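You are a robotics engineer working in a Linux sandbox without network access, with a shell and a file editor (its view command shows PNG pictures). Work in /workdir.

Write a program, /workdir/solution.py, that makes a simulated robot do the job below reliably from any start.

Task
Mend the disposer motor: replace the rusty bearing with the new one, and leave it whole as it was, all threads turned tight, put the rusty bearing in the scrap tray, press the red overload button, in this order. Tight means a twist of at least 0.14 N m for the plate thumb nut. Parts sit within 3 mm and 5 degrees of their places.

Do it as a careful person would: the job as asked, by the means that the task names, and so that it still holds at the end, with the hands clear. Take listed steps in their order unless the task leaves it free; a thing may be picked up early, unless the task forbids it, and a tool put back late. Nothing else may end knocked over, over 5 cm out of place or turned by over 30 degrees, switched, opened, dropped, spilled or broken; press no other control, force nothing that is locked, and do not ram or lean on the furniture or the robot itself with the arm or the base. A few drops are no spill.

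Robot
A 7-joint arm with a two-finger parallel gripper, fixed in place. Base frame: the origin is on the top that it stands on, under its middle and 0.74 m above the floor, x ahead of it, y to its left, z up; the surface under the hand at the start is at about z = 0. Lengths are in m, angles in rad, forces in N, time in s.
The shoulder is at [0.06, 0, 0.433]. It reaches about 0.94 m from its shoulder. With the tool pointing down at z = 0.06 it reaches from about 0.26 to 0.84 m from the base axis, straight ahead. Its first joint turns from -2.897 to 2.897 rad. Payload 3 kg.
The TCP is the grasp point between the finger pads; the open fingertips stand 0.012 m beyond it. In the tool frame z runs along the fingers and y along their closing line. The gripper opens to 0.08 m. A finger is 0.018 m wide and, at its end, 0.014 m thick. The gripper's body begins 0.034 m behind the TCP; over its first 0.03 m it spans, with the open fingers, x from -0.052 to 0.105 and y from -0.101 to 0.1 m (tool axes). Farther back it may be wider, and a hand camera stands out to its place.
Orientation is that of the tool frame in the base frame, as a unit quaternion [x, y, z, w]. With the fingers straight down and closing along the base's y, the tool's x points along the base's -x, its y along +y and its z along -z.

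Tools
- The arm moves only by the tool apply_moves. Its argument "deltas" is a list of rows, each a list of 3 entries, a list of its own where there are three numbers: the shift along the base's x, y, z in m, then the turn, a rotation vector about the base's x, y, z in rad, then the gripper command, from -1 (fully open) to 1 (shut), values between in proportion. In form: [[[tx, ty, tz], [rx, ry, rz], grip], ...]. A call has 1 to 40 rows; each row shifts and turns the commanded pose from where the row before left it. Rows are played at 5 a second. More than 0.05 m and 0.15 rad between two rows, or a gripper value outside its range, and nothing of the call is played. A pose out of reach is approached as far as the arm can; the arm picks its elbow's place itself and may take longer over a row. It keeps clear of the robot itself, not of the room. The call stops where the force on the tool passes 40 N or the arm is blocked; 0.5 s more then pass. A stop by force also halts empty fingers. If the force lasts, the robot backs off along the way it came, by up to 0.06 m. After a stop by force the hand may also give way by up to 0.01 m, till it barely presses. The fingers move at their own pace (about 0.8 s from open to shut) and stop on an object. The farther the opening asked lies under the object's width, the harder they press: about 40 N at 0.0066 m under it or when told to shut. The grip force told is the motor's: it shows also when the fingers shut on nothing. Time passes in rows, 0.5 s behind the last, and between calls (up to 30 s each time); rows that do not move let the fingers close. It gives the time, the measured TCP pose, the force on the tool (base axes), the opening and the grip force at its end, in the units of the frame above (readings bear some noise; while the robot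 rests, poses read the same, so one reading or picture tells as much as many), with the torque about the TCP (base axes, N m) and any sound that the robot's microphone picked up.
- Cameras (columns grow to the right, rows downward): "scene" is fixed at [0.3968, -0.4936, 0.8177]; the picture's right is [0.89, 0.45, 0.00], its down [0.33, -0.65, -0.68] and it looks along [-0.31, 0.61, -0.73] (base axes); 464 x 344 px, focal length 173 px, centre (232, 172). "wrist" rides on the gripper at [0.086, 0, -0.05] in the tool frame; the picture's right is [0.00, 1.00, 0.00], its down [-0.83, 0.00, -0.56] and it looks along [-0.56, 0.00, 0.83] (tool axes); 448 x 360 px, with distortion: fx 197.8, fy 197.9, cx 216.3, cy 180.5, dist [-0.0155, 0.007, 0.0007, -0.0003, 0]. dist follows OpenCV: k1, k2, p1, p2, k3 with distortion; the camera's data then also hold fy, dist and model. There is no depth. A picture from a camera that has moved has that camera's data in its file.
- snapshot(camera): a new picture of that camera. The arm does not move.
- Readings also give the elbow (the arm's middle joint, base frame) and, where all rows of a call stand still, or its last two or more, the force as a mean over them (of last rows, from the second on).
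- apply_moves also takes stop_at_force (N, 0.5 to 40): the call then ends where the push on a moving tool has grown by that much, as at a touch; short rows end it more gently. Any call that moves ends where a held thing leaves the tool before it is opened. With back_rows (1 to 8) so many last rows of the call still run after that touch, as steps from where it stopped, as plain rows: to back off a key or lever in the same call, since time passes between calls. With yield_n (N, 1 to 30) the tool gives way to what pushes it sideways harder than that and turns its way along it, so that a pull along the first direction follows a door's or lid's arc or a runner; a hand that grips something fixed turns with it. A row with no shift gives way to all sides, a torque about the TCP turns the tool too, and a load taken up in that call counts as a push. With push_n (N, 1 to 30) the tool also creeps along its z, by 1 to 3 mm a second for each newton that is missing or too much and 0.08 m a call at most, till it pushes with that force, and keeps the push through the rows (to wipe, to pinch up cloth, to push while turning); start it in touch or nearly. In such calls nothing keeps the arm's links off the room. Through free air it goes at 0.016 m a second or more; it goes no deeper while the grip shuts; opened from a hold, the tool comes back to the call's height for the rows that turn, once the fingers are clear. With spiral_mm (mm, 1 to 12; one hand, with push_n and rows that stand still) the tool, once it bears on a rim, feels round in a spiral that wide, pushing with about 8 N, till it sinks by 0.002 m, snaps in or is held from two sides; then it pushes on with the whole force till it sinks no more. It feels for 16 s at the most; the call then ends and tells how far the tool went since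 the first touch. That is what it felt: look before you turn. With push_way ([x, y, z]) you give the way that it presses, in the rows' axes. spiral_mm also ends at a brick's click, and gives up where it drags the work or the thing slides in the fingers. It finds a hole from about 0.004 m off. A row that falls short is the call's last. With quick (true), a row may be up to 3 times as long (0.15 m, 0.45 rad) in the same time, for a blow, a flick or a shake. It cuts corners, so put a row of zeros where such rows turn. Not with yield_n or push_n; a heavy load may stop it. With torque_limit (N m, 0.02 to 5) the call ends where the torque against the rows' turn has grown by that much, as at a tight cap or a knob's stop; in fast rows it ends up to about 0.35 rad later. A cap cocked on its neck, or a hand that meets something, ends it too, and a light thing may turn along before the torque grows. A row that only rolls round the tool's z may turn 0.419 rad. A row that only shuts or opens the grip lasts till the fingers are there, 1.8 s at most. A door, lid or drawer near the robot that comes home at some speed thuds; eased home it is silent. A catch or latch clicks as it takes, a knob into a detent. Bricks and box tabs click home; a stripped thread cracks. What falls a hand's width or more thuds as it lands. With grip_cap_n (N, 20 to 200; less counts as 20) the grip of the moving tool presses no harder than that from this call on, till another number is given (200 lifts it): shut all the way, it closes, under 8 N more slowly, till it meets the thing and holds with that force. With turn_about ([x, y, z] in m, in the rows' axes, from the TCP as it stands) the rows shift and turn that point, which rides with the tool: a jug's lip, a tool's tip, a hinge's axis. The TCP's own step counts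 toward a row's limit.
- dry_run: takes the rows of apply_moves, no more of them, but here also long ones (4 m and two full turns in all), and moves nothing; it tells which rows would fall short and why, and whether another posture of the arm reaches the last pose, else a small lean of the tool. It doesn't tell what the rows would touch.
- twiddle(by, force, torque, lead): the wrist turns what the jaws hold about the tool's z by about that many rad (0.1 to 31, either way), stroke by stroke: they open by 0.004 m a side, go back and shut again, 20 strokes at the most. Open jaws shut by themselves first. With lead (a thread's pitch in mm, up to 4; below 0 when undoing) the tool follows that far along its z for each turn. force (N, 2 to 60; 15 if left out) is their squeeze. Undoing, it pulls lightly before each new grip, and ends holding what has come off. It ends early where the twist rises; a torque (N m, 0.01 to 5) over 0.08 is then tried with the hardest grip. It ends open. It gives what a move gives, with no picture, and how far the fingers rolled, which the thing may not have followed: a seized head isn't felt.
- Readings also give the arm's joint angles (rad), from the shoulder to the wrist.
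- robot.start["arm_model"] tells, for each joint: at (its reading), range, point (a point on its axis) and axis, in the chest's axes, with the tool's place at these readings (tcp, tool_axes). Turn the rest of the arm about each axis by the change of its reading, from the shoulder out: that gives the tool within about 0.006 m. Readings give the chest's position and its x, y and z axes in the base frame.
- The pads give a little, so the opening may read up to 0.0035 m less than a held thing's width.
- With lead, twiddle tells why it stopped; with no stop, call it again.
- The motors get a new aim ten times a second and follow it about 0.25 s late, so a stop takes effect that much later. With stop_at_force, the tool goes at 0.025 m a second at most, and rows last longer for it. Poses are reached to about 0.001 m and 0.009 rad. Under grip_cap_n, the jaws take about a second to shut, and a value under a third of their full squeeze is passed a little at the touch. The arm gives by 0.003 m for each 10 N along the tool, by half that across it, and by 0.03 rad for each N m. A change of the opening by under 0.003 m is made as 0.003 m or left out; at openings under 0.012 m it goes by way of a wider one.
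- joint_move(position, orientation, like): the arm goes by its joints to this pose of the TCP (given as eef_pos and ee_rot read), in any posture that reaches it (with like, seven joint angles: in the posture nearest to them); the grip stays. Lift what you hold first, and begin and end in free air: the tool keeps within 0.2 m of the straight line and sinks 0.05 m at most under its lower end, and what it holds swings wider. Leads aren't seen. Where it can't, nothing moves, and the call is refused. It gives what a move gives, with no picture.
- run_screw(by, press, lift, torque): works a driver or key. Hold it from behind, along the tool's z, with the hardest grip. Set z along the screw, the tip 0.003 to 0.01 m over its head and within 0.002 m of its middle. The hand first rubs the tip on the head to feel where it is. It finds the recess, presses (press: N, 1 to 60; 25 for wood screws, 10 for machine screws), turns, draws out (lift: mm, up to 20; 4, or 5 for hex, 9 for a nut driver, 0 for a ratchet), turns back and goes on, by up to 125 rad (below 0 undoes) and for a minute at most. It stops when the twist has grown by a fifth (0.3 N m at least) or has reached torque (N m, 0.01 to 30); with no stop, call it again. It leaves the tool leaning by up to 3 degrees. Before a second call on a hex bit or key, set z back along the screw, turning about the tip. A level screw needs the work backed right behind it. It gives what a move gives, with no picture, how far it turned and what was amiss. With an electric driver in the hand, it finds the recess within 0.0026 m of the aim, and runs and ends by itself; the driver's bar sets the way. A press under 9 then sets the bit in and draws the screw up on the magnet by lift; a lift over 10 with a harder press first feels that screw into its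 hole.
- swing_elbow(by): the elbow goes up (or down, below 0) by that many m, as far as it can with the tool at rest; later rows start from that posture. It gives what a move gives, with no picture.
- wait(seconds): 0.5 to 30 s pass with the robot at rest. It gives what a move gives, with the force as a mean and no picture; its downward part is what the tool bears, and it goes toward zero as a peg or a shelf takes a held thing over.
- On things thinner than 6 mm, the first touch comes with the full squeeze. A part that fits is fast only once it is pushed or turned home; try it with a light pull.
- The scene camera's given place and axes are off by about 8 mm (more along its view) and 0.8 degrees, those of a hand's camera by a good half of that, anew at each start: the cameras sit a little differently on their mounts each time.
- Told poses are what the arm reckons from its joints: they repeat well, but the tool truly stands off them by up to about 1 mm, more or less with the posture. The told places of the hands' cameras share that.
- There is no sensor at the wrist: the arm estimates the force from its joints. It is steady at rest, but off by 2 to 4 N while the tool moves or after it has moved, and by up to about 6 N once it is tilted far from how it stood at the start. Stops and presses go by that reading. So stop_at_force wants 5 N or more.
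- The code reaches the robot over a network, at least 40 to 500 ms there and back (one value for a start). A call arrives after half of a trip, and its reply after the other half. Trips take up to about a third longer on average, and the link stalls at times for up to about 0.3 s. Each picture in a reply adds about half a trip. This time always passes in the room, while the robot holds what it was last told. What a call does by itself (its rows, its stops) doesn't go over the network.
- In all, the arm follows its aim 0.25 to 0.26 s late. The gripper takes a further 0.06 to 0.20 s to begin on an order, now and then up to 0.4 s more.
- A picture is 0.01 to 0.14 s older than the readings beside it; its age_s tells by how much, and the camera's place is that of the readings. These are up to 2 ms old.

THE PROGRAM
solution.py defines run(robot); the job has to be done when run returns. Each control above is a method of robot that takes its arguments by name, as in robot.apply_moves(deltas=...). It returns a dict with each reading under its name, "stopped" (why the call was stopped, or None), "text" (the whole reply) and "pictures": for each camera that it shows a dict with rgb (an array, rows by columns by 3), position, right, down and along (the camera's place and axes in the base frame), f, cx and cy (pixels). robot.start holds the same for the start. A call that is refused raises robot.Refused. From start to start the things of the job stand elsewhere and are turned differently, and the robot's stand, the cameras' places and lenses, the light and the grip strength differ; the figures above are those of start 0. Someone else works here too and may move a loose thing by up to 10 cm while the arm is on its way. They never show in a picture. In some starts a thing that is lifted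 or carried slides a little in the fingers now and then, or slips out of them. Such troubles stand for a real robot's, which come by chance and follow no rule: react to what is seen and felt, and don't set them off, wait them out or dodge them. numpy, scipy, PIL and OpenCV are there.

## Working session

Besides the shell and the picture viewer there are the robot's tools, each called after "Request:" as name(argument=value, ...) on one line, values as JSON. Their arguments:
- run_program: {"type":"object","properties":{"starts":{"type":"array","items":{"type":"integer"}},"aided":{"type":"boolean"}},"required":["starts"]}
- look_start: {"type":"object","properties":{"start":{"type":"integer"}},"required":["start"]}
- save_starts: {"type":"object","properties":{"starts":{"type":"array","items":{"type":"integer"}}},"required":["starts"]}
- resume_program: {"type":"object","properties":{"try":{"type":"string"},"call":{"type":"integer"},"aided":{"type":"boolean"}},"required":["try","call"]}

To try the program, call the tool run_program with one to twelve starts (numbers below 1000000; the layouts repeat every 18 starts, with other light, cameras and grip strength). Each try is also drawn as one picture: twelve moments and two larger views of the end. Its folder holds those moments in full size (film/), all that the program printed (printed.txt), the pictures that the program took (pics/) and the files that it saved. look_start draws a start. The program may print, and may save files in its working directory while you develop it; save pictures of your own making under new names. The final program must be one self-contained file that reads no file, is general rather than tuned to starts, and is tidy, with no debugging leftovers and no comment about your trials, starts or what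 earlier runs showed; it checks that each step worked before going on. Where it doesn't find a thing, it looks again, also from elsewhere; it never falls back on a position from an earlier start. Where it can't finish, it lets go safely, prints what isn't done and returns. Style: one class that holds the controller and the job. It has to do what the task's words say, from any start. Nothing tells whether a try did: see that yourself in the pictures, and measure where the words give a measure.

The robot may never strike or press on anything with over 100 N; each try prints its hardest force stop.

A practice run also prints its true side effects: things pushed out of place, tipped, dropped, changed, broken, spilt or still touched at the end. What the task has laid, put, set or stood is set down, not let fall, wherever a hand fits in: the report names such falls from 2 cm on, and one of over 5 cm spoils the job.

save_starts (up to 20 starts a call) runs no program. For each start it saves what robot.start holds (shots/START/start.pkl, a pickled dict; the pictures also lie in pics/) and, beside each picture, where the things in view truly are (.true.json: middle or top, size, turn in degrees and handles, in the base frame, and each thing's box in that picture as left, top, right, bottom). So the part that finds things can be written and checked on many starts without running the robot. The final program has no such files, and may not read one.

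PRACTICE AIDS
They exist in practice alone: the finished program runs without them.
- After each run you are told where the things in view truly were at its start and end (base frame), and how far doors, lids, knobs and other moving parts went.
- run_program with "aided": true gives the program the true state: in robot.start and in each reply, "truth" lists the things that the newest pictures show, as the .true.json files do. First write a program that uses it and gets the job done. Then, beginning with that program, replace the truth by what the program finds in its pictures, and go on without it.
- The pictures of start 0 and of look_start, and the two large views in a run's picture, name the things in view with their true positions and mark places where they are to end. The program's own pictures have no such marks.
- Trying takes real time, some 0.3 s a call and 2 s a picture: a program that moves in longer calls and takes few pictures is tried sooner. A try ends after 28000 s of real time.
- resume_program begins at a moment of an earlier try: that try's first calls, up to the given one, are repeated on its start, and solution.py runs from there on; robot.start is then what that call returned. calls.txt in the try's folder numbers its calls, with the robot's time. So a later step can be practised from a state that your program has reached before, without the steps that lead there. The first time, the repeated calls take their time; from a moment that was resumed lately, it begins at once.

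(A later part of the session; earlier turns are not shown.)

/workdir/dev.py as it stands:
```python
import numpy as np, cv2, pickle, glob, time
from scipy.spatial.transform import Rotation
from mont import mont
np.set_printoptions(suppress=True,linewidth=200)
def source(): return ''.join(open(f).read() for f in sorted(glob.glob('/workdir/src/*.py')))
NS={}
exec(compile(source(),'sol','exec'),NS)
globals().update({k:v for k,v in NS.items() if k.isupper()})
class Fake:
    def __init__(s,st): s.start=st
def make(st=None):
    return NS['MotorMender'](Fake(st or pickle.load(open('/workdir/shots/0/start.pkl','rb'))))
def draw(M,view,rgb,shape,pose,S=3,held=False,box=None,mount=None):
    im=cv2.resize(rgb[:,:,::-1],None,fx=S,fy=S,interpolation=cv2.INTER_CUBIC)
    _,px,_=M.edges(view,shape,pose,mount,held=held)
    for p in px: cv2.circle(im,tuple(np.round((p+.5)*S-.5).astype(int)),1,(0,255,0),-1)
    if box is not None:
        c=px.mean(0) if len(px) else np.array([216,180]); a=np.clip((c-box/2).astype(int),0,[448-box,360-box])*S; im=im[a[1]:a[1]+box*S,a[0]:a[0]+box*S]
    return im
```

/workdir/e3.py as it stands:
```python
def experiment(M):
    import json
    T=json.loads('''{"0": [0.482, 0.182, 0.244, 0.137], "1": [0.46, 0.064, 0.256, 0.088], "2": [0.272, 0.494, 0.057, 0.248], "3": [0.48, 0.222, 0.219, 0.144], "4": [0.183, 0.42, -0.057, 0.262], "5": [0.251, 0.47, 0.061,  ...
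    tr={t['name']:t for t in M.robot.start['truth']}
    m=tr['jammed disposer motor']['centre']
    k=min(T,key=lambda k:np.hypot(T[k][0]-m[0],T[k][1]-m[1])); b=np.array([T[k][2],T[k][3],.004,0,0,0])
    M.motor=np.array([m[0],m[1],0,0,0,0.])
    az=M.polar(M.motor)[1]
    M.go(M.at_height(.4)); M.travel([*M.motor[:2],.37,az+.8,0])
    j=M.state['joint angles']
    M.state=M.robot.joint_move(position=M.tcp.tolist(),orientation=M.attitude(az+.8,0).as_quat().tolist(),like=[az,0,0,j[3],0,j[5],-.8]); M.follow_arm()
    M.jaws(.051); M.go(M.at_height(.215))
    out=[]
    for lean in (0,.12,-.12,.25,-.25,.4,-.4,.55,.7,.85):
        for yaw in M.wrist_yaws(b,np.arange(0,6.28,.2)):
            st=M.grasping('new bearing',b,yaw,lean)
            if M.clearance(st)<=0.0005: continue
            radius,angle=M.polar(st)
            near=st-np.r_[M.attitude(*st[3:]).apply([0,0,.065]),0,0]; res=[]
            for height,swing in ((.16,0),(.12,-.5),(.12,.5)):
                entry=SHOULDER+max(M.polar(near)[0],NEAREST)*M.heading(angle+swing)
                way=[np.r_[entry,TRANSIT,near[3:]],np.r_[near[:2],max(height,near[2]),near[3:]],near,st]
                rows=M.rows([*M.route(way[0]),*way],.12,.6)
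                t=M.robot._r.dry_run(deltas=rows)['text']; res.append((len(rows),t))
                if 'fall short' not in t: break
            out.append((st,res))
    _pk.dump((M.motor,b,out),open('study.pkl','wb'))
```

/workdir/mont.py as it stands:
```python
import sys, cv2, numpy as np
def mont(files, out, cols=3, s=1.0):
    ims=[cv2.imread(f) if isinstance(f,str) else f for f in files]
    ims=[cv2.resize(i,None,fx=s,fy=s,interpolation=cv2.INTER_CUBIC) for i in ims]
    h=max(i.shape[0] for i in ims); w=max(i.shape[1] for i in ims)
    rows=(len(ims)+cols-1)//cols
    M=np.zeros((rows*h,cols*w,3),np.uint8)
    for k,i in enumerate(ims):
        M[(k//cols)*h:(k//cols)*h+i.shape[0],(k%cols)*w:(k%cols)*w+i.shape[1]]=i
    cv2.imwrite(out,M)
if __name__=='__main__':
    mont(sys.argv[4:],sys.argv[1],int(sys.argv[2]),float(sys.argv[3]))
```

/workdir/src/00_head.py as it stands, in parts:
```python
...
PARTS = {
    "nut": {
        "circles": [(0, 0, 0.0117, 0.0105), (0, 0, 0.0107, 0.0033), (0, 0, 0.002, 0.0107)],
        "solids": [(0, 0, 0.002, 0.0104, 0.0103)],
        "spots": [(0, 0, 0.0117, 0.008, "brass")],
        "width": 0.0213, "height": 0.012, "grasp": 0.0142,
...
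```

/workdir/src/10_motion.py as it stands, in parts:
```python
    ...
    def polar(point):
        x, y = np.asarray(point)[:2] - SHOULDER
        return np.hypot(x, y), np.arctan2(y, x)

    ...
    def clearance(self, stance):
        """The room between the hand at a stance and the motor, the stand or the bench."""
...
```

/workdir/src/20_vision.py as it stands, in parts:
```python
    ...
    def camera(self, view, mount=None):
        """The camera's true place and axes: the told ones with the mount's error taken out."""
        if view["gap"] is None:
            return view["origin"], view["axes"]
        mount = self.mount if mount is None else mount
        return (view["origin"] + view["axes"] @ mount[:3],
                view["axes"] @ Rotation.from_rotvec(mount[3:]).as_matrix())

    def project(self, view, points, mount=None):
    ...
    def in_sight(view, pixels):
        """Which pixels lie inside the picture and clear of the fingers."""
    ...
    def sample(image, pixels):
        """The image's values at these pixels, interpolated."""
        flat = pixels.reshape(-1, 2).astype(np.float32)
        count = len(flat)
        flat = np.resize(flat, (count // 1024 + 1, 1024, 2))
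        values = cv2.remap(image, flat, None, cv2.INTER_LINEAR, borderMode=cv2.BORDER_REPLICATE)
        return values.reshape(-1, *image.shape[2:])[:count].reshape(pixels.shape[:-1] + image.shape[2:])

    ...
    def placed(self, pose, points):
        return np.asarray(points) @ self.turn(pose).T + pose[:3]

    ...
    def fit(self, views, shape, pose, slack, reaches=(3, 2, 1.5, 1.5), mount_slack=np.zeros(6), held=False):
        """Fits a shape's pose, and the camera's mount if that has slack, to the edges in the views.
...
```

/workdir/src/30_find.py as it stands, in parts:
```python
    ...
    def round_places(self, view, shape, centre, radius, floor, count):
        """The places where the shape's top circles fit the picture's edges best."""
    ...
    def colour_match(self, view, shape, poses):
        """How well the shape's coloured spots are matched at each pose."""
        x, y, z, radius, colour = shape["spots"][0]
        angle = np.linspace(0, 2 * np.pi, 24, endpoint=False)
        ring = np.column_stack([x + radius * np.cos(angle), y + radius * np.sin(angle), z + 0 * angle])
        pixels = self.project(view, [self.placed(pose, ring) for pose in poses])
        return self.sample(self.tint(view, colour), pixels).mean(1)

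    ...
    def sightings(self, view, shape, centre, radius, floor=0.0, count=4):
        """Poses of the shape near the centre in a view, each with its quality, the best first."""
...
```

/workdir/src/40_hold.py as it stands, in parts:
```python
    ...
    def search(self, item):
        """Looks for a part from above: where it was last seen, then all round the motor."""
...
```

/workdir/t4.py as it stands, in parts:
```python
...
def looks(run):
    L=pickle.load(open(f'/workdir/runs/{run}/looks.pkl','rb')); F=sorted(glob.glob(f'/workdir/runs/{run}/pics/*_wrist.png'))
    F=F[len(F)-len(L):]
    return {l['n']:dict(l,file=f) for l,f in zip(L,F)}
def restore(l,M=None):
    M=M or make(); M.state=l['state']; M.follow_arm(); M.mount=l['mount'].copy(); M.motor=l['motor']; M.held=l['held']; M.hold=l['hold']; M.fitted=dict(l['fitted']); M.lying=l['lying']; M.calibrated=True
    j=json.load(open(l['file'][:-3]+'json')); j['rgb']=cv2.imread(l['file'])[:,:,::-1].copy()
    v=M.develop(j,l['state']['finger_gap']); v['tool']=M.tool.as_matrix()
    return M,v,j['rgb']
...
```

Request:
run_program(starts=[1,2,6,10,12,13,14], aided=true)

```text
start 1: the program ran to its end; ended at 107 s after 329 calls; force stops 0; side effects: none; picture: runs/016_start1/film.png
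truly, at the start (base frame, m): jammed disposer motor middle [0.46, 0.064, 0.083], turned -6.0 degrees; new bearing middle [0.256, 0.088, 0.01], turned 1.0 degrees; motor end plate middle [0.46, 0.064, 0.16], turned -6.0 degrees; plate thumb nut middle [0.391, 0.071, 0.16], turned -6.0 degrees; plate thumb nut middle [0.528, 0.057, 0.16], turned -6.0 degrees; jam scrap top [0.665, 0.113, 0.004], turned -21.0 degrees; red overload button middle [0.484, 0.009, 0.153], slid to -0.0 (shut 0.0, open 0.004)
truly, at the end (base frame, m): jammed disposer motor middle [0.46, 0.064, 0.083], turned -6.0 degrees; new bearing middle [0.256, 0.088, 0.01], turned 1.0 degrees; motor end plate middle [0.46, 0.064, 0.16], turned -6.0 degrees; plate thumb nut middle [0.391, 0.071, 0.16], turned -6.0 degrees; plate thumb nut middle [0.528, 0.057, 0.16], turned -6.0 degrees; jam scrap top [0.665, 0.113, 0.004], turned -21.0 degrees; red overload button middle [0.484, 0.009, 0.153], slid to -0.0 (shut 0.0, open 0.004); spare bearing tray middle [0.256, 0.088, 0.006], turned 1.0 degrees; scrap tray middle [0.665, 0.113, 0.011], turned -21.0 degrees; blue work t-shirt middle [0.402, 0.377, 0.04], its own corners (two of the hem, then the upper outer ends) [[0.392, 0.26, 0.002], [0.383, 0.388, 0.002], [0.506, 0.276, 0.002], [0.331, 0.304, 0.001]], the middle of its top edge [0.426, 0.51, 0.005], 13% lying open
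truly, parts that move: red overload button slides from 0 (shut) to 4 (open) mm: -0 at the start, -0 to -0 on the way, -0 at the end

start 2: the program ran to its end; ended at 19 s after 26 calls; force stops 0; side effects: none; picture: runs/016_start2/film.png
truly, at the start (base frame, m): jammed disposer motor middle [0.272, 0.494, 0.083], turned 55.0 degrees; new bearing middle [0.057, 0.248, 0.01], turned 36.0 degrees; motor end plate middle [0.272, 0.494, 0.16], turned 55.0 degrees; plate thumb nut middle [0.232, 0.438, 0.16], turned 55.0 degrees; plate thumb nut middle [0.312, 0.55, 0.16], turned 55.0 degrees; jam scrap top [0.371, 0.698, 0.004], turned 66.0 degrees
truly, at the end (base frame, m): jammed disposer motor middle [0.272, 0.494, 0.083], turned 55.0 degrees; motor end plate middle [0.272, 0.494, 0.16], turned 55.0 degrees; plate thumb nut middle [0.232, 0.438, 0.16], turned 55.0 degrees; plate thumb nut middle [0.312, 0.55, 0.16], turned 55.0 degrees; jam scrap top [0.371, 0.698, 0.004], turned 66.0 degrees; red overload button middle [0.332, 0.488, 0.153], slid to -0.0 (shut 0.0, open 0.004); scrap tray middle [0.371, 0.698, 0.011], turned 66.0 degrees; spare bearing tray middle [0.057, 0.248, 0.006], turned 36.0 degrees; disposer motor leaflet middle [0.163, 0.861, 0.133], turned 55.0 degrees; blue work t-shirt middle [-0.089, 0.586, 0.04], its own corners (two of the hem, then the upper outer ends) [[-0.013, 0.496, 0.002], [-0.11, 0.58, 0.002], [0.056, 0.588, 0.002], [-0.087, 0.484, 0.001]], the middle of its top edge [-0.166, 0.697, 0.005], 13% lying open
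truly, parts that move: red overload button slides from 0 (shut) to 4 (open) mm: -0 at the start, -0 to -0 on the way, -0 at the end

start 6: the program ran to its end; ended at 12 s after 15 calls; force stops 0; side effects: none; picture: runs/016_start6/film.png
truly, at the start (base frame, m): jammed disposer motor middle [0.174, 0.466, 0.083], turned -14.0 degrees; new bearing middle [0.044, 0.246, 0.01], turned 24.0 degrees; motor end plate middle [0.174, 0.466, 0.16], turned -14.0 degrees; plate thumb nut middle [0.107, 0.482, 0.16], turned -14.0 degrees; plate thumb nut middle [0.242, 0.45, 0.16], turned -14.0 degrees; jam scrap top [0.364, 0.692, 0.004], turned 55.0 degrees; grinding chamber leaflet middle [-0.01, 0.809, 0.813], turned 45.0 degrees
truly, at the end (base frame, m): jammed disposer motor middle [0.174, 0.466, 0.083], turned -14.0 degrees; new bearing middle [0.044, 0.246, 0.01], turned 24.0 degrees; motor end plate middle [0.174, 0.466, 0.16], turned -14.0 degrees; plate thumb nut middle [0.107, 0.482, 0.16], turned -14.0 degrees; plate thumb nut middle [0.242, 0.45, 0.16], turned -14.0 degrees; jam scrap top [0.364, 0.692, 0.004], turned 55.0 degrees; red overload button middle [0.191, 0.408, 0.153], slid to -0.0 (shut 0.0, open 0.004); spare bearing tray middle [0.044, 0.246, 0.006], turned 24.0 degrees; blue work t-shirt middle [-0.089, 0.586, 0.04], its own corners (two of the hem, then the upper outer ends) [[-0.013, 0.496, 0.002], [-0.11, 0.58, 0.002], [0.056, 0.588, 0.002], [-0.087, 0.484, 0.001]], the middle of its top edge [-0.166, 0.697, 0.005], 13% lying open; scrap tray middle [0.364, 0.692, 0.011], turned 55.0 degrees; disposer motor leaflet middle [0.166, 0.85, 0.133], turned 53.0 degrees
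truly, parts that move: red overload button slides from 0 (shut) to 4 (open) mm: -0 at the start, -0 to -0 on the way, -0 at the end

start 10: the program ran to its end; ended at 14 s after 28 calls; force stops 0; side effects: none; picture: runs/016_start10/film.png
truly, at the start (base frame, m): jammed disposer motor middle [0.399, 0.15, 0.083], turned -6.0 degrees; new bearing middle [0.204, 0.156, 0.01], turned -4.0 degrees; motor end plate middle [0.399, 0.15, 0.16], turned -6.0 degrees; plate thumb nut middle [0.33, 0.157, 0.16], turned -6.0 degrees; plate thumb nut middle [0.467, 0.143, 0.16], turned -6.0 degrees; jam scrap top [0.629, 0.212, 0.004], turned -47.0 degrees; red overload button middle [0.423, 0.095, 0.153], slid to -0.0 (shut 0.0, open 0.004)
truly, at the end (base frame, m): jammed disposer motor middle [0.399, 0.15, 0.083], turned -6.0 degrees; new bearing middle [0.204, 0.156, 0.01], turned -4.0 degrees; motor end plate middle [0.399, 0.15, 0.16], turned -6.0 degrees; plate thumb nut middle [0.33, 0.157, 0.16], turned -6.0 degrees; plate thumb nut middle [0.467, 0.143, 0.16], turned -6.0 degrees; jam scrap top [0.629, 0.212, 0.004], turned -47.0 degrees; red overload button middle [0.423, 0.095, 0.153], slid to -0.0 (shut 0.0, open 0.004); spare bearing tray middle [0.204, 0.156, 0.006], turned -4.0 degrees; scrap tray middle [0.629, 0.212, 0.011], turned -47.0 degrees; blue work t-shirt middle [0.352, 0.427, 0.04], its own corners (two of the hem, then the upper outer ends) [[0.342, 0.31, 0.002], [0.333, 0.438, 0.002], [0.456, 0.326, 0.002], [0.281, 0.354, 0.001]], the middle of its top edge [0.376, 0.56, 0.005], 13% lying open; disposer motor leaflet middle [0.718, 0.423, 0.133], turned 2.0 degrees
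truly, parts that move: red overload button slides from 0 (shut) to 4 (open) mm: -0 at the start, -0 to -0 on the way, -0 at the end

start 12: the program ran to its end; ended at 31 s after 65 calls; force stops 0; side effects: none; picture: runs/016_start12/film.png
truly, at the start (base frame, m): jammed disposer motor middle [0.493, 0.15, 0.083], turned -37.0 degrees; new bearing middle [0.204, 0.082, 0.01], turned -17.0 degrees; motor end plate middle [0.493, 0.15, 0.16], turned -37.0 degrees; plate thumb nut middle [0.438, 0.191, 0.16], turned -37.0 degrees; plate thumb nut middle [0.548, 0.108, 0.16], turned -37.0 degrees; jam scrap top [0.77, 0.13, 0.004], turned 36.0 degrees; red overload button middle [0.486, 0.09, 0.153], slid to -0.0 (shut 0.0, open 0.004)
truly, at the end (base frame, m): jammed disposer motor middle [0.493, 0.15, 0.083], turned -37.0 degrees; new bearing middle [0.204, 0.082, 0.01], turned -17.0 degrees; motor end plate middle [0.493, 0.15, 0.16], turned -37.0 degrees; plate thumb nut middle [0.438, 0.191, 0.16], turned -37.0 degrees; plate thumb nut middle [0.548, 0.108, 0.16], turned -37.0 degrees; jam scrap top [0.77, 0.13, 0.004], turned 36.0 degrees; red overload button middle [0.486, 0.09, 0.153], slid to -0.0 (shut 0.0, open 0.004); scrap tray middle [0.77, 0.13, 0.011], turned 36.0 degrees; blue work t-shirt middle [0.352, 0.427, 0.04], its own corners (two of the hem, then the upper outer ends) [[0.342, 0.31, 0.002], [0.333, 0.438, 0.002], [0.456, 0.326, 0.002], [0.281, 0.354, 0.001]], the middle of its top edge [0.376, 0.56, 0.005], 13% lying open; spare bearing tray middle [0.204, 0.082, 0.006], turned -17.0 degrees; disposer motor leaflet middle [0.726, 0.427, 0.133], turned 6.0 degrees
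truly, parts that move: red overload button slides from 0 (shut) to 4 (open) mm: -0 at the start, -0 to -0 on the way, -0 at the end

start 13: the program ran to its end; ended at 23 s after 35 calls; force stops 0; side effects: none; picture: runs/016_start13/film.png
truly, at the start (base frame, m): jammed disposer motor middle [0.407, 0.145, 0.083], turned 2.0 degrees; new bearing middle [0.198, 0.175, 0.01], turned 3.0 degrees; motor end plate middle [0.407, 0.145, 0.16], turned 2.0 degrees; plate thumb nut middle [0.338, 0.143, 0.16], turned 2.0 degrees; plate thumb nut middle [0.476, 0.148, 0.16], turned 2.0 degrees; jam scrap top [0.65, 0.169, 0.004], turned 8.0 degrees; red overload button middle [0.438, 0.095, 0.153], slid to -0.0 (shut 0.0, open 0.004); grinding chamber leaflet middle [0.465, 0.579, 0.813], turned 0.0 degrees
truly, at the end (base frame, m): jammed disposer motor middle [0.407, 0.145, 0.083], turned 2.0 degrees; new bearing middle [0.198, 0.175, 0.01], turned 3.0 degrees; motor end plate middle [0.407, 0.145, 0.16], turned 2.0 degrees; plate thumb nut middle [0.338, 0.143, 0.16], turned 2.0 degrees; plate thumb nut middle [0.476, 0.148, 0.16], turned 2.0 degrees; jam scrap top [0.65, 0.169, 0.004], turned 8.0 degrees; red overload button middle [0.438, 0.095, 0.153], slid to -0.0 (shut 0.0, open 0.004); spare bearing tray middle [0.198, 0.175, 0.006], turned 3.0 degrees; scrap tray middle [0.65, 0.169, 0.011], turned 8.0 degrees; blue work t-shirt middle [0.252, 0.477, 0.04], its own corners (two of the hem, then the upper outer ends) [[0.242, 0.36, 0.002], [0.233, 0.488, 0.002], [0.356, 0.376, 0.002], [0.181, 0.404, 0.001]], the middle of its top edge [0.276, 0.61, 0.005], 13% lying open; disposer motor leaflet middle [0.632, 0.489, 0.133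], turned 7.0 degrees
truly, parts that move: red overload button slides from 0 (shut) to 4 (open) mm: -0 at the start, -0 to -0 on the way, -0 at the end

start 14: the program ran to its end; ended at 10 s after 45 calls; force stops 0; side effects: none; picture: runs/016_start14/film.png
truly, at the start (base frame, m): jammed disposer motor middle [0.516, 0.197, 0.083], turned 19.0 degrees; new bearing middle [0.191, 0.181, 0.01], turned 28.0 degrees; motor end plate middle [0.516, 0.197, 0.16], turned 19.0 degrees; plate thumb nut middle [0.451, 0.174, 0.16], turned 19.0 degrees; plate thumb nut middle [0.582, 0.22, 0.16], turned 19.0 degrees; jam scrap top [0.774, 0.2, 0.004], turned -38.0 degrees; red overload button middle [0.562, 0.158, 0.153], slid to -0.0 (shut 0.0, open 0.004)
truly, at the end (base frame, m): jammed disposer motor middle [0.516, 0.197, 0.083], turned 19.0 degrees; new bearing middle [0.191, 0.181, 0.01], turned 28.0 degrees; motor end plate middle [0.516, 0.197, 0.16], turned 19.0 degrees; plate thumb nut middle [0.451, 0.174, 0.16], turned 19.0 degrees; plate thumb nut middle [0.582, 0.22, 0.16], turned 19.0 degrees; jam scrap top [0.774, 0.2, 0.004], turned -38.0 degrees; red overload button middle [0.562, 0.158, 0.153], slid to -0.0 (shut 0.0, open 0.004); scrap tray middle [0.774, 0.2, 0.011], turned -38.0 degrees; blue work t-shirt middle [0.352, 0.477, 0.04], its own corners (two of the hem, then the upper outer ends) [[0.342, 0.36, 0.002], [0.333, 0.488, 0.002], [0.456, 0.376, 0.002], [0.281, 0.404, 0.001]], the middle of its top edge [0.376, 0.61, 0.005], 13% lying open; disposer motor leaflet middle [0.742, 0.468, 0.133], turned 1.0 degrees; spare bearing tray middle [0.191, 0.181, 0.006], turned 28.0 degrees
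truly, parts that move: red overload button slides from 0 (shut) to 4 (open) mm: -0 at the start, -0 to -0 on the way, -0 at the end
```

```bash
cd /workdir; cat > t6.py <<'EOF'
from dev import *
import re,sys
for s in sys.argv[1:]:
    m,b,out=pickle.load(open(f'runs/016_start{s}/study.pkl','rb')); M=make(); M.motor=m
    print('start',s,'az %.2f'%M.polar(b)[1],len(out))
    row={}
    for st,res in out:
        ok='fall short' not in res[-1][1]
        if s=='1' and st[4]!=0: continue
        if ok: tag='OK%d'%len(res)
        else:
            t=res[0][1]; k=re.search(r'row (\d+)',t); tag='x%d%s'%(res[0][0]-int(k.group(1)),'B' if 'body' in t else 'j'+(re.search(r'joint ([\d, ]+)',t).group(1).replace(' ','') if re.search(r'joint ([\d, ]+)',t) else '?'))
        row.setdefault(st[4],[]).append('%.1f:%d:%s'%(st[3],M.clearance(st)*1000,tag))
    for k,v in row.items(): print('  ',k,' '.join(v))
print(out[0][1][0])
EOF
python3 t6.py 1 2 6 10 12 13 14
```

```text
start 1 az 0.42 166
   0.0 0.0:5:x2B 0.2:4:x2B 0.4:8:OK2 0.6:15:OK2 0.8:15:OK2 1.0:8:OK2 1.2:4:OK2 1.4:5:OK2 1.6:8:OK2 1.8:4:OK2 2.0:5:OK2 2.2:10:OK2 2.4:18:OK2 2.6:27:OK2 2.8:19:OK2 3.0:19:x2B 3.2:18:x2j4,7 3.4:25:x2B 3.6:37:x2B -1.1:6:OK2 -0.9:12:OK2 -0.7:20:OK2 -0.5:10:OK2 -0.3:5:OK2 -0.1:4:x2B
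start 2 az 1.58 19
   -0.4 4.6:1:OK1 4.8:2:OK1
   0.55 1.2:0:OK1 1.4:0:OK1 1.6:0:OK1 1.8:0:OK1 2.0:0:OK1
   0.7 1.0:5:x0B 1.2:7:OK1 1.4:7:OK1 1.6:8:OK1 1.8:7:OK1 2.0:7:OK1
   0.85 1.0:3:OK1 1.2:3:OK1 1.4:3:OK1 1.6:3:OK1 1.8:3:OK1 2.0:3:OK1
start 6 az 1.64 10
   0.55 1.2:0:OK1 1.4:0:OK1 1.6:0:OK1 1.8:0:OK1
   0.7 1.6:7:OK1 1.8:6:OK1 2.0:6:OK1
   0.85 1.6:3:OK1 1.8:3:OK1 2.0:3:OK1
start 10 az 0.83 11
   0.0 3.0:2:OK2 3.2:4:x2B
   -0.12 2.8:3:OK2 3.2:0:x2B 3.4:4:x2B 3.6:3:x2B
   -0.25 3.6:9:OK2 3.8:0:OK2
   -0.4 2.6:0:OK1 3.6:0:OK1 3.8:3:OK1
start 12 az 0.52 37
   0.0 3.0:2:x3B 3.2:4:x3B
   -0.12 2.8:3:x3B 3.0:8:x2B 3.2:10:x2B 3.4:5:x2j4,7
   -0.25 2.8:11:x2j4 3.0:14:x2j4 3.2:17:x2j4 3.4:12:x2j4,7 3.6:1:x2j4,7
   -0.4 2.6:5:OK2 2.8:13:OK1 3.0:13:OK1 3.2:13:OK1 3.4:13:OK1 3.6:12:OK1
   0.55 0.0:9:OK1 0.2:8:OK1 0.4:8:OK1 0.6:8:OK1 -0.7:1:OK1 -0.5:9:OK1 -0.3:8:OK1 -0.1:8:OK1
   0.7 0.0:13:OK1 0.2:13:OK1 0.4:13:OK1 0.6:10:OK1 -0.7:8:OK1 -0.5:13:OK1 -0.3:13:OK1 -0.1:13:OK1
   0.85 0.8:3:OK1 -0.7:3:OK1 -0.5:3:OK1 -0.3:3:OK1
start 13 az 0.90 22
   -0.12 3.0:2:OK2 3.2:4:x2B
   -0.25 2.8:5:OK1 3.0:8:OK1 3.2:11:OK1 3.4:6:OK2 3.6:3:OK2 3.8:2:OK2
   -0.4 2.8:5:OK1 3.0:5:OK1 3.2:5:OK1 3.4:8:OK1 3.6:11:OK1 3.8:9:OK1 4.0:4:OK1
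   0.55 0.6:3:OK1 0.8:0:OK1 1.0:5:OK1
   0.7 1.0:9:OK1 1.2:2:x0B
   0.85 1.0:3:OK1 1.2:3:OK1
start 14 az 0.94 40
   -0.25 3.0:1:OK1 3.2:4:OK1
   -0.4 2.8:6:OK1 3.0:10:OK1 3.2:13:OK1 3.4:8:OK1 3.6:4:OK1 3.8:2:OK1 4.0:2:OK1
   0.55 0.0:3:OK1 0.2:1:OK1 0.4:1:OK1 0.6:3:OK1 0.8:6:OK1 1.0:9:OK1 -0.5:2:OK1 -0.3:1:OK1 -0.1:2:OK1
   0.7 0.0:13:OK1 0.2:13:OK1 0.4:13:OK1 0.6:13:OK1 0.8:13:OK1 1.0:12:OK1 1.2:8:OK1 -0.5:9:OK1 -0.3:13:OK1 -0.1:13:OK1
   0.85 0.0:3:OK1 0.2:3:OK1 0.4:3:OK1 0.6:3:OK1 0.8:3:OK1 1.0:3:OK1 1.2:3:OK1 1.4:3:OK1 -0.7:2:OK1 -0.5:3:OK1 -0.3:3:OK1 -0.1:3:OK1
(8, 'every row is in reach')
```

```bash
cd /workdir && cat > t7.py <<'EOF'
from t4 import *
ims=[]
for run in ('012_start2','012_start5','012_start16','012_start11','012_start14','012_start10'):
    L=looks(run); ls=list(L.values()); k=next(i for i,l in enumerate(ls) if l['lying'])
    tr=next(t for l in ls for t in l['truth'] if t['name']=='new bearing')['centre']
    for l in ls[:k][-8:-5]:
        l=dict(l,mount=ls[k]['mount'],motor=ls[k]['motor']); M,v,rgb=restore(l); sh=PARTS['new bearing']
        pl=M.round_places(v,sh,M.motor,.42,.004,4)
        p,_,q=M.fit([v],sh,np.r_[tr[:2],.004,0,0,0],[.004,.004,.003,0,0,0])
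        print(run,l['n'],[((x-tr[:2])*1000).round().tolist() for x in pl],'fit',((p[:3]-[*tr[:2],.004])*1000).round(1),round(q,2),M.colour_match(v,sh,[p]).round(2),[round(s[0],2) for s in M.sightings(v,sh,M.motor,.42,.004)])
        c=M.project(v,np.array(tr)).round().astype(int); im=cv2.getRectSubPix(rgb[:,:,::-1].copy(),(50,50),(float(c[0]),float(c[1]))); ims.append(cv2.resize(im,None,fx=4,fy=4,interpolation=cv2.INTER_CUBIC))
cv2.imwrite('v/a.png',np.vstack([np.hstack(ims[i:i+9]) for i in (0,9)]))
EOF
python3 t7.py
```

```text
012_start2 3 [[-148.0, 308.0], [-118.0, 286.0], [-125.0, 222.0], [23.0, 61.0]] fit [-0.5  1.6  0.2] 0.38 [0.48] []
012_start2 5 [[-152.0, 298.0], [-118.0, 283.0], [-106.0, 407.0], [-125.0, 222.0]] fit [-0.6  1.   0.1] 0.4 [0.56] []
012_start2 7 [[-135.0, 308.0], [-128.0, 222.0], [65.0, -1.0], [-133.0, 254.0]] fit [-0.5 -1.6  0.7] 0.46 [0.32] []
012_start5 13 [[-198.0, 262.0], [-67.0, 275.0], [-126.0, 262.0], [3.0, 65.0]] fit [0. 0. 0.] 0.0 [1.] []
012_start5 15 [[0.0, 0.0], [-148.0, 289.0], [-67.0, 277.0], [62.0, 28.0]] fit [-0.7 -0.   0.1] 0.75 [1.] [0.76]
012_start5 17 [[-67.0, 277.0], [0.0, -2.0], [-161.0, 243.0], [-69.0, 260.0]] fit [-1.4 -0.2  0.1] 0.55 [0.84] [0.56]
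012_start16 6 [[-2.0, -4.0], [-88.0, 224.0], [33.0, 226.0], [-91.0, 194.0]] fit [-0.7 -1.2  0.8] 0.55 [0.86] [0.57]
012_start16 8 [[-4.0, -4.0], [-165.0, 145.0], [-98.0, 197.0], [-78.0, 125.0]] fit [-0.2 -1.  -0.2] 0.57 [0.32] [np.float32(0.55)]
012_start16 10 [[-2.0, -4.0], [-11.0, 56.0], [58.0, 21.0], [-53.0, -26.0]] fit [-0.5 -1.8  0.1] 0.48 [1.] [0.51]
012_start11 3 [[-2.0, 1.0], [-81.0, 285.0], [-51.0, 261.0], [-61.0, 192.0]] fit [-0.2  1.   0.1] 0.9 [0.97] [0.91]
012_start11 5 [[1.0, 1.0], [-88.0, 271.0], [-54.0, 253.0], [-73.0, 211.0]] fit [ 0.2  1.1 -0.3] 0.89 [0.99] [0.89, 0.35]
012_start11 7 [[-2.0, -1.0], [62.0, 14.0], [3.0, 61.0], [-61.0, 192.0]] fit [ 0.1 -0.   0.3] 0.82 [0.99] [0.82]
012_start14 3 [[56.0, 283.0], [143.0, 270.0], [91.0, 201.0], [148.0, 236.0]] fit [ 0.3 -0.6  0.8] 0.76 [0.57] []
012_start14 5 [[126.0, 263.0], [237.0, 312.0], [91.0, 199.0], [32.0, 55.0]] fit [-0.3 -0.9  0.5] 0.71 [0.81] []
012_start14 7 [[-3.0, 1.0], [88.0, 297.0], [-23.0, -58.0], [93.0, 201.0]] fit [-1.3 -0.2  0.4] 0.81 [0.71] [0.77]
012_start10 3 [[-3.0, -1.0], [47.0, -41.0], [230.0, 167.0], [79.0, 174.0]] fit [-1.2 -0.8  0.1] 0.78 [0.87] [0.71]
012_start10 5 [[-3.0, -1.0], [57.0, 387.0], [39.0, 243.0], [232.0, 172.0]] fit [-0.1 -0.3  0.4] 0.79 [0.81] [0.62]
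012_start10 7 [[-3.0, -1.0], [44.0, -43.0], [52.0, 31.0], [96.0, 397.0]] fit [-0.6 -0.9  0.6] 0.86 [0.67] [0.89]
```

View /workdir/v/a.png

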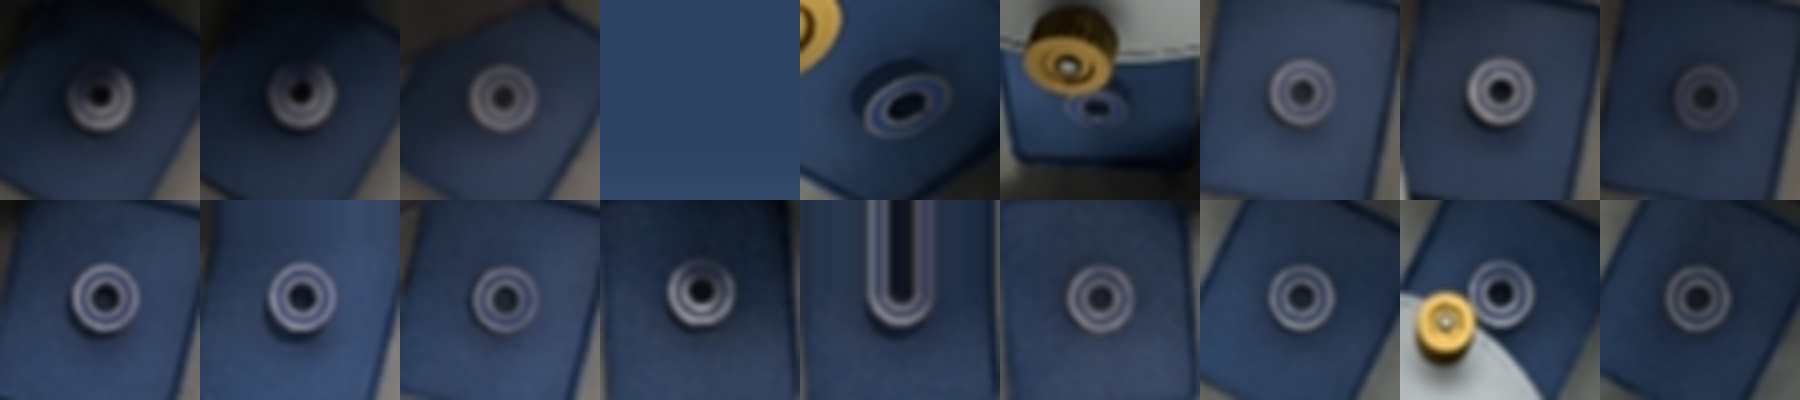

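```bash
cd /workdir && cat > t8.py <<'EOF'
from t4 import *
def sym(M,v,sh,pose):
    x,y,z,R=sh['circles'][0]; a=np.linspace(0,2*np.pi,24,endpoint=False); r=np.linspace(.1,1.0,12)[:,None]*R
    pts=np.stack([r*np.cos(a),r*np.sin(a),z+0*r*a],-1)
    lab=M.sample(v['lab'],M.project(v,M.placed(pose,pts)))
    return lab.mean(1).var(0).sum()/(lab.reshape(-1,3).var(0).sum()+1.0)
TN={'nut':'plate thumb nut','collar':'bronze collar','rusty bearing':'rusty bearing','new bearing':'new bearing'}
rec=[]
for d in sorted(glob.glob('runs/012_*')):
    L=looks(d[5:]); ls=list(L.values()); k=next(i for i,l in enumerate(ls) if l['lying'])
    use=[l for i,l in enumerate(ls) if l['state']['eef_pos'][2]>.26 and l['motor'] is not None][:6]+[l for l in ls[k:] if .21<l['state']['eef_pos'][2]<.22 and len(l['lying'])>3 and not l['held']][:2]
    for l in use:
        l=dict(l,mount=ls[k]['mount'],motor=ls[k]['motor']); M,v,rgb=restore(l)
        for name,tn in TN.items():
            sh=PARTS[name]; tr=[np.array(t['centre']) for t in l['truth'] if t['name']==tn and t['centre'][2]<.02]
            fl=.004*(name=='new bearing'); pl=M.round_places(v,sh,M.motor,.36,fl,12); hit=0
            for i,p in enumerate(pl):
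                q,_,share=M.fit([v],sh,np.r_[p,fl,0,0,0],[.004,.004,.003,0,0,0])
                ok=any(np.linalg.norm(q[:2]-t[:2])<.005 for t in tr); hit+=ok
                rec.append((name,ok,i,share,M.colour_match(v,sh,[q])[0],sym(M,v,sh,q),d[9:],l['n']))
            vis=sum(M.in_sight(v,M.project(v,t)) for t in tr)
            if hit<vis: print('miss',d,l['n'],name,[np.linalg.norm(t-M.camera(v)[0]).round(2) for t in tr])
pickle.dump(rec,open('rec.pkl','wb'))
for name in TN:
    print(name)
    T=sorted([r for r in rec if r[0]==name and r[1]],key=lambda r:r[5]); F=sorted([r for r in rec if r[0]==name and not r[1] and r[3]>.3 and r[4]>.2],key=lambda r:-r[5])
    print(' true ',len(T),[(r[2],*np.round(r[3:6],2).tolist()) for r in T[:12]])
    print(' false',len(F),[(r[2],*np.round(r[3:6],2).tolist()) for r in F[:10]])
EOF
python3 t8.py
```

```text
miss runs/012_start13 81 new bearing [np.float64(0.38)]
miss runs/012_start13 100 new bearing [np.float64(0.38)]
miss runs/012_start14 5 new bearing [np.float64(0.6)]
miss runs/012_start16 99 new bearing [np.float64(0.4)]
miss runs/012_start16 115 new bearing [np.float64(0.4)]
miss runs/012_start2 3 new bearing [np.float64(0.55)]
nut
 true  12 [(2, 0.56, 0.86, 0.14), (0, 0.56, 0.99, 0.4), (0, 0.95, 1.0, 0.8), (1, 0.92, 1.0, 0.9), (1, 0.92, 1.0, 0.91), (0, 0.93, 1.0, 0.92), (1, 0.81, 0.99, 0.92), (0, 1.0, 1.0, 0.92), (0, 0.95, 0.58, 0.93), (0, 0.99, 1.0, 0.93), (0, 0.95, 0.63, 0.93), (0, 0.94, 1.0, 0.95)]
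 false 148 [(1, 0.38, 0.2, 0.96), (0, 0.67, 1.0, 0.94), (1, 0.87, 1.0, 0.93), (0, 0.3, 1.0, 0.93), (0, 0.47, 1.0, 0.93), (1, 0.72, 1.0, 0.93), (0, 0.78, 1.0, 0.92), (0, 0.74, 1.0, 0.92), (0, 0.6, 1.0, 0.92), (1, 0.54, 1.0, 0.91)]
collar
 true  2 [(0, 0.93, 0.99, 0.92), (0, 1.0, 1.0, 0.96)]
 false 190 [(0, 0.56, 1.0, 0.87), (2, 0.35, 0.28, 0.82), (7, 0.32, 0.49, 0.82), (2, 0.33, 0.34, 0.82), (2, 0.34, 0.29, 0.82), (5, 0.31, 0.88, 0.79), (4, 0.32, 0.64, 0.78), (3, 0.36, 0.57, 0.73), (0, 0.61, 1.0, 0.72), (0, 0.46, 0.98, 0.72)]
rusty bearing
 true  3 [(0, 0.88, 0.77, 0.58), (0, 0.97, 0.88, 0.63), (0, 0.8, 0.74, 0.64)]
 false 296 [(0, 0.74, 0.33, 0.56), (3, 0.31, 1.0, 0.5), (0, 0.56, 0.51, 0.5), (4, 0.43, 0.93, 0.46), (6, 0.47, 0.87, 0.45), (5, 0.49, 0.86, 0.45), (6, 0.45, 0.91, 0.45), (6, 0.42, 0.92, 0.44), (8, 0.31, 0.67, 0.44), (5, 0.31, 0.52, 0.44)]
new bearing
 true  33 [(0, 0.47, 0.72, 0.4), (0, 0.43, 0.67, 0.42), (9, 0.42, 0.57, 0.47), (9, 0.67, 0.6, 0.5), (0, 0.95, 0.94, 0.66), (0, 0.92, 0.98, 0.7), (1, 0.97, 0.84, 0.79), (0, 0.73, 0.78, 0.8), (5, 0.47, 0.33, 0.83), (0, 0.49, 1.0, 0.84), (0, 0.66, 0.81, 0.84), (0, 0.44, 1.0, 0.85)]
 false 89 [(1, 0.39, 1.0, 0.84), (1, 0.36, 1.0, 0.82), (0, 0.34, 1.0, 0.82), (2, 0.31, 1.0, 0.82), (1, 0.34, 1.0, 0.8), (0, 0.32, 1.0, 0.79), (1, 0.37, 0.98, 0.77), (1, 0.31, 1.0, 0.73), (0, 0.36, 1.0, 0.72), (4, 0.34, 0.91, 0.67)]
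```

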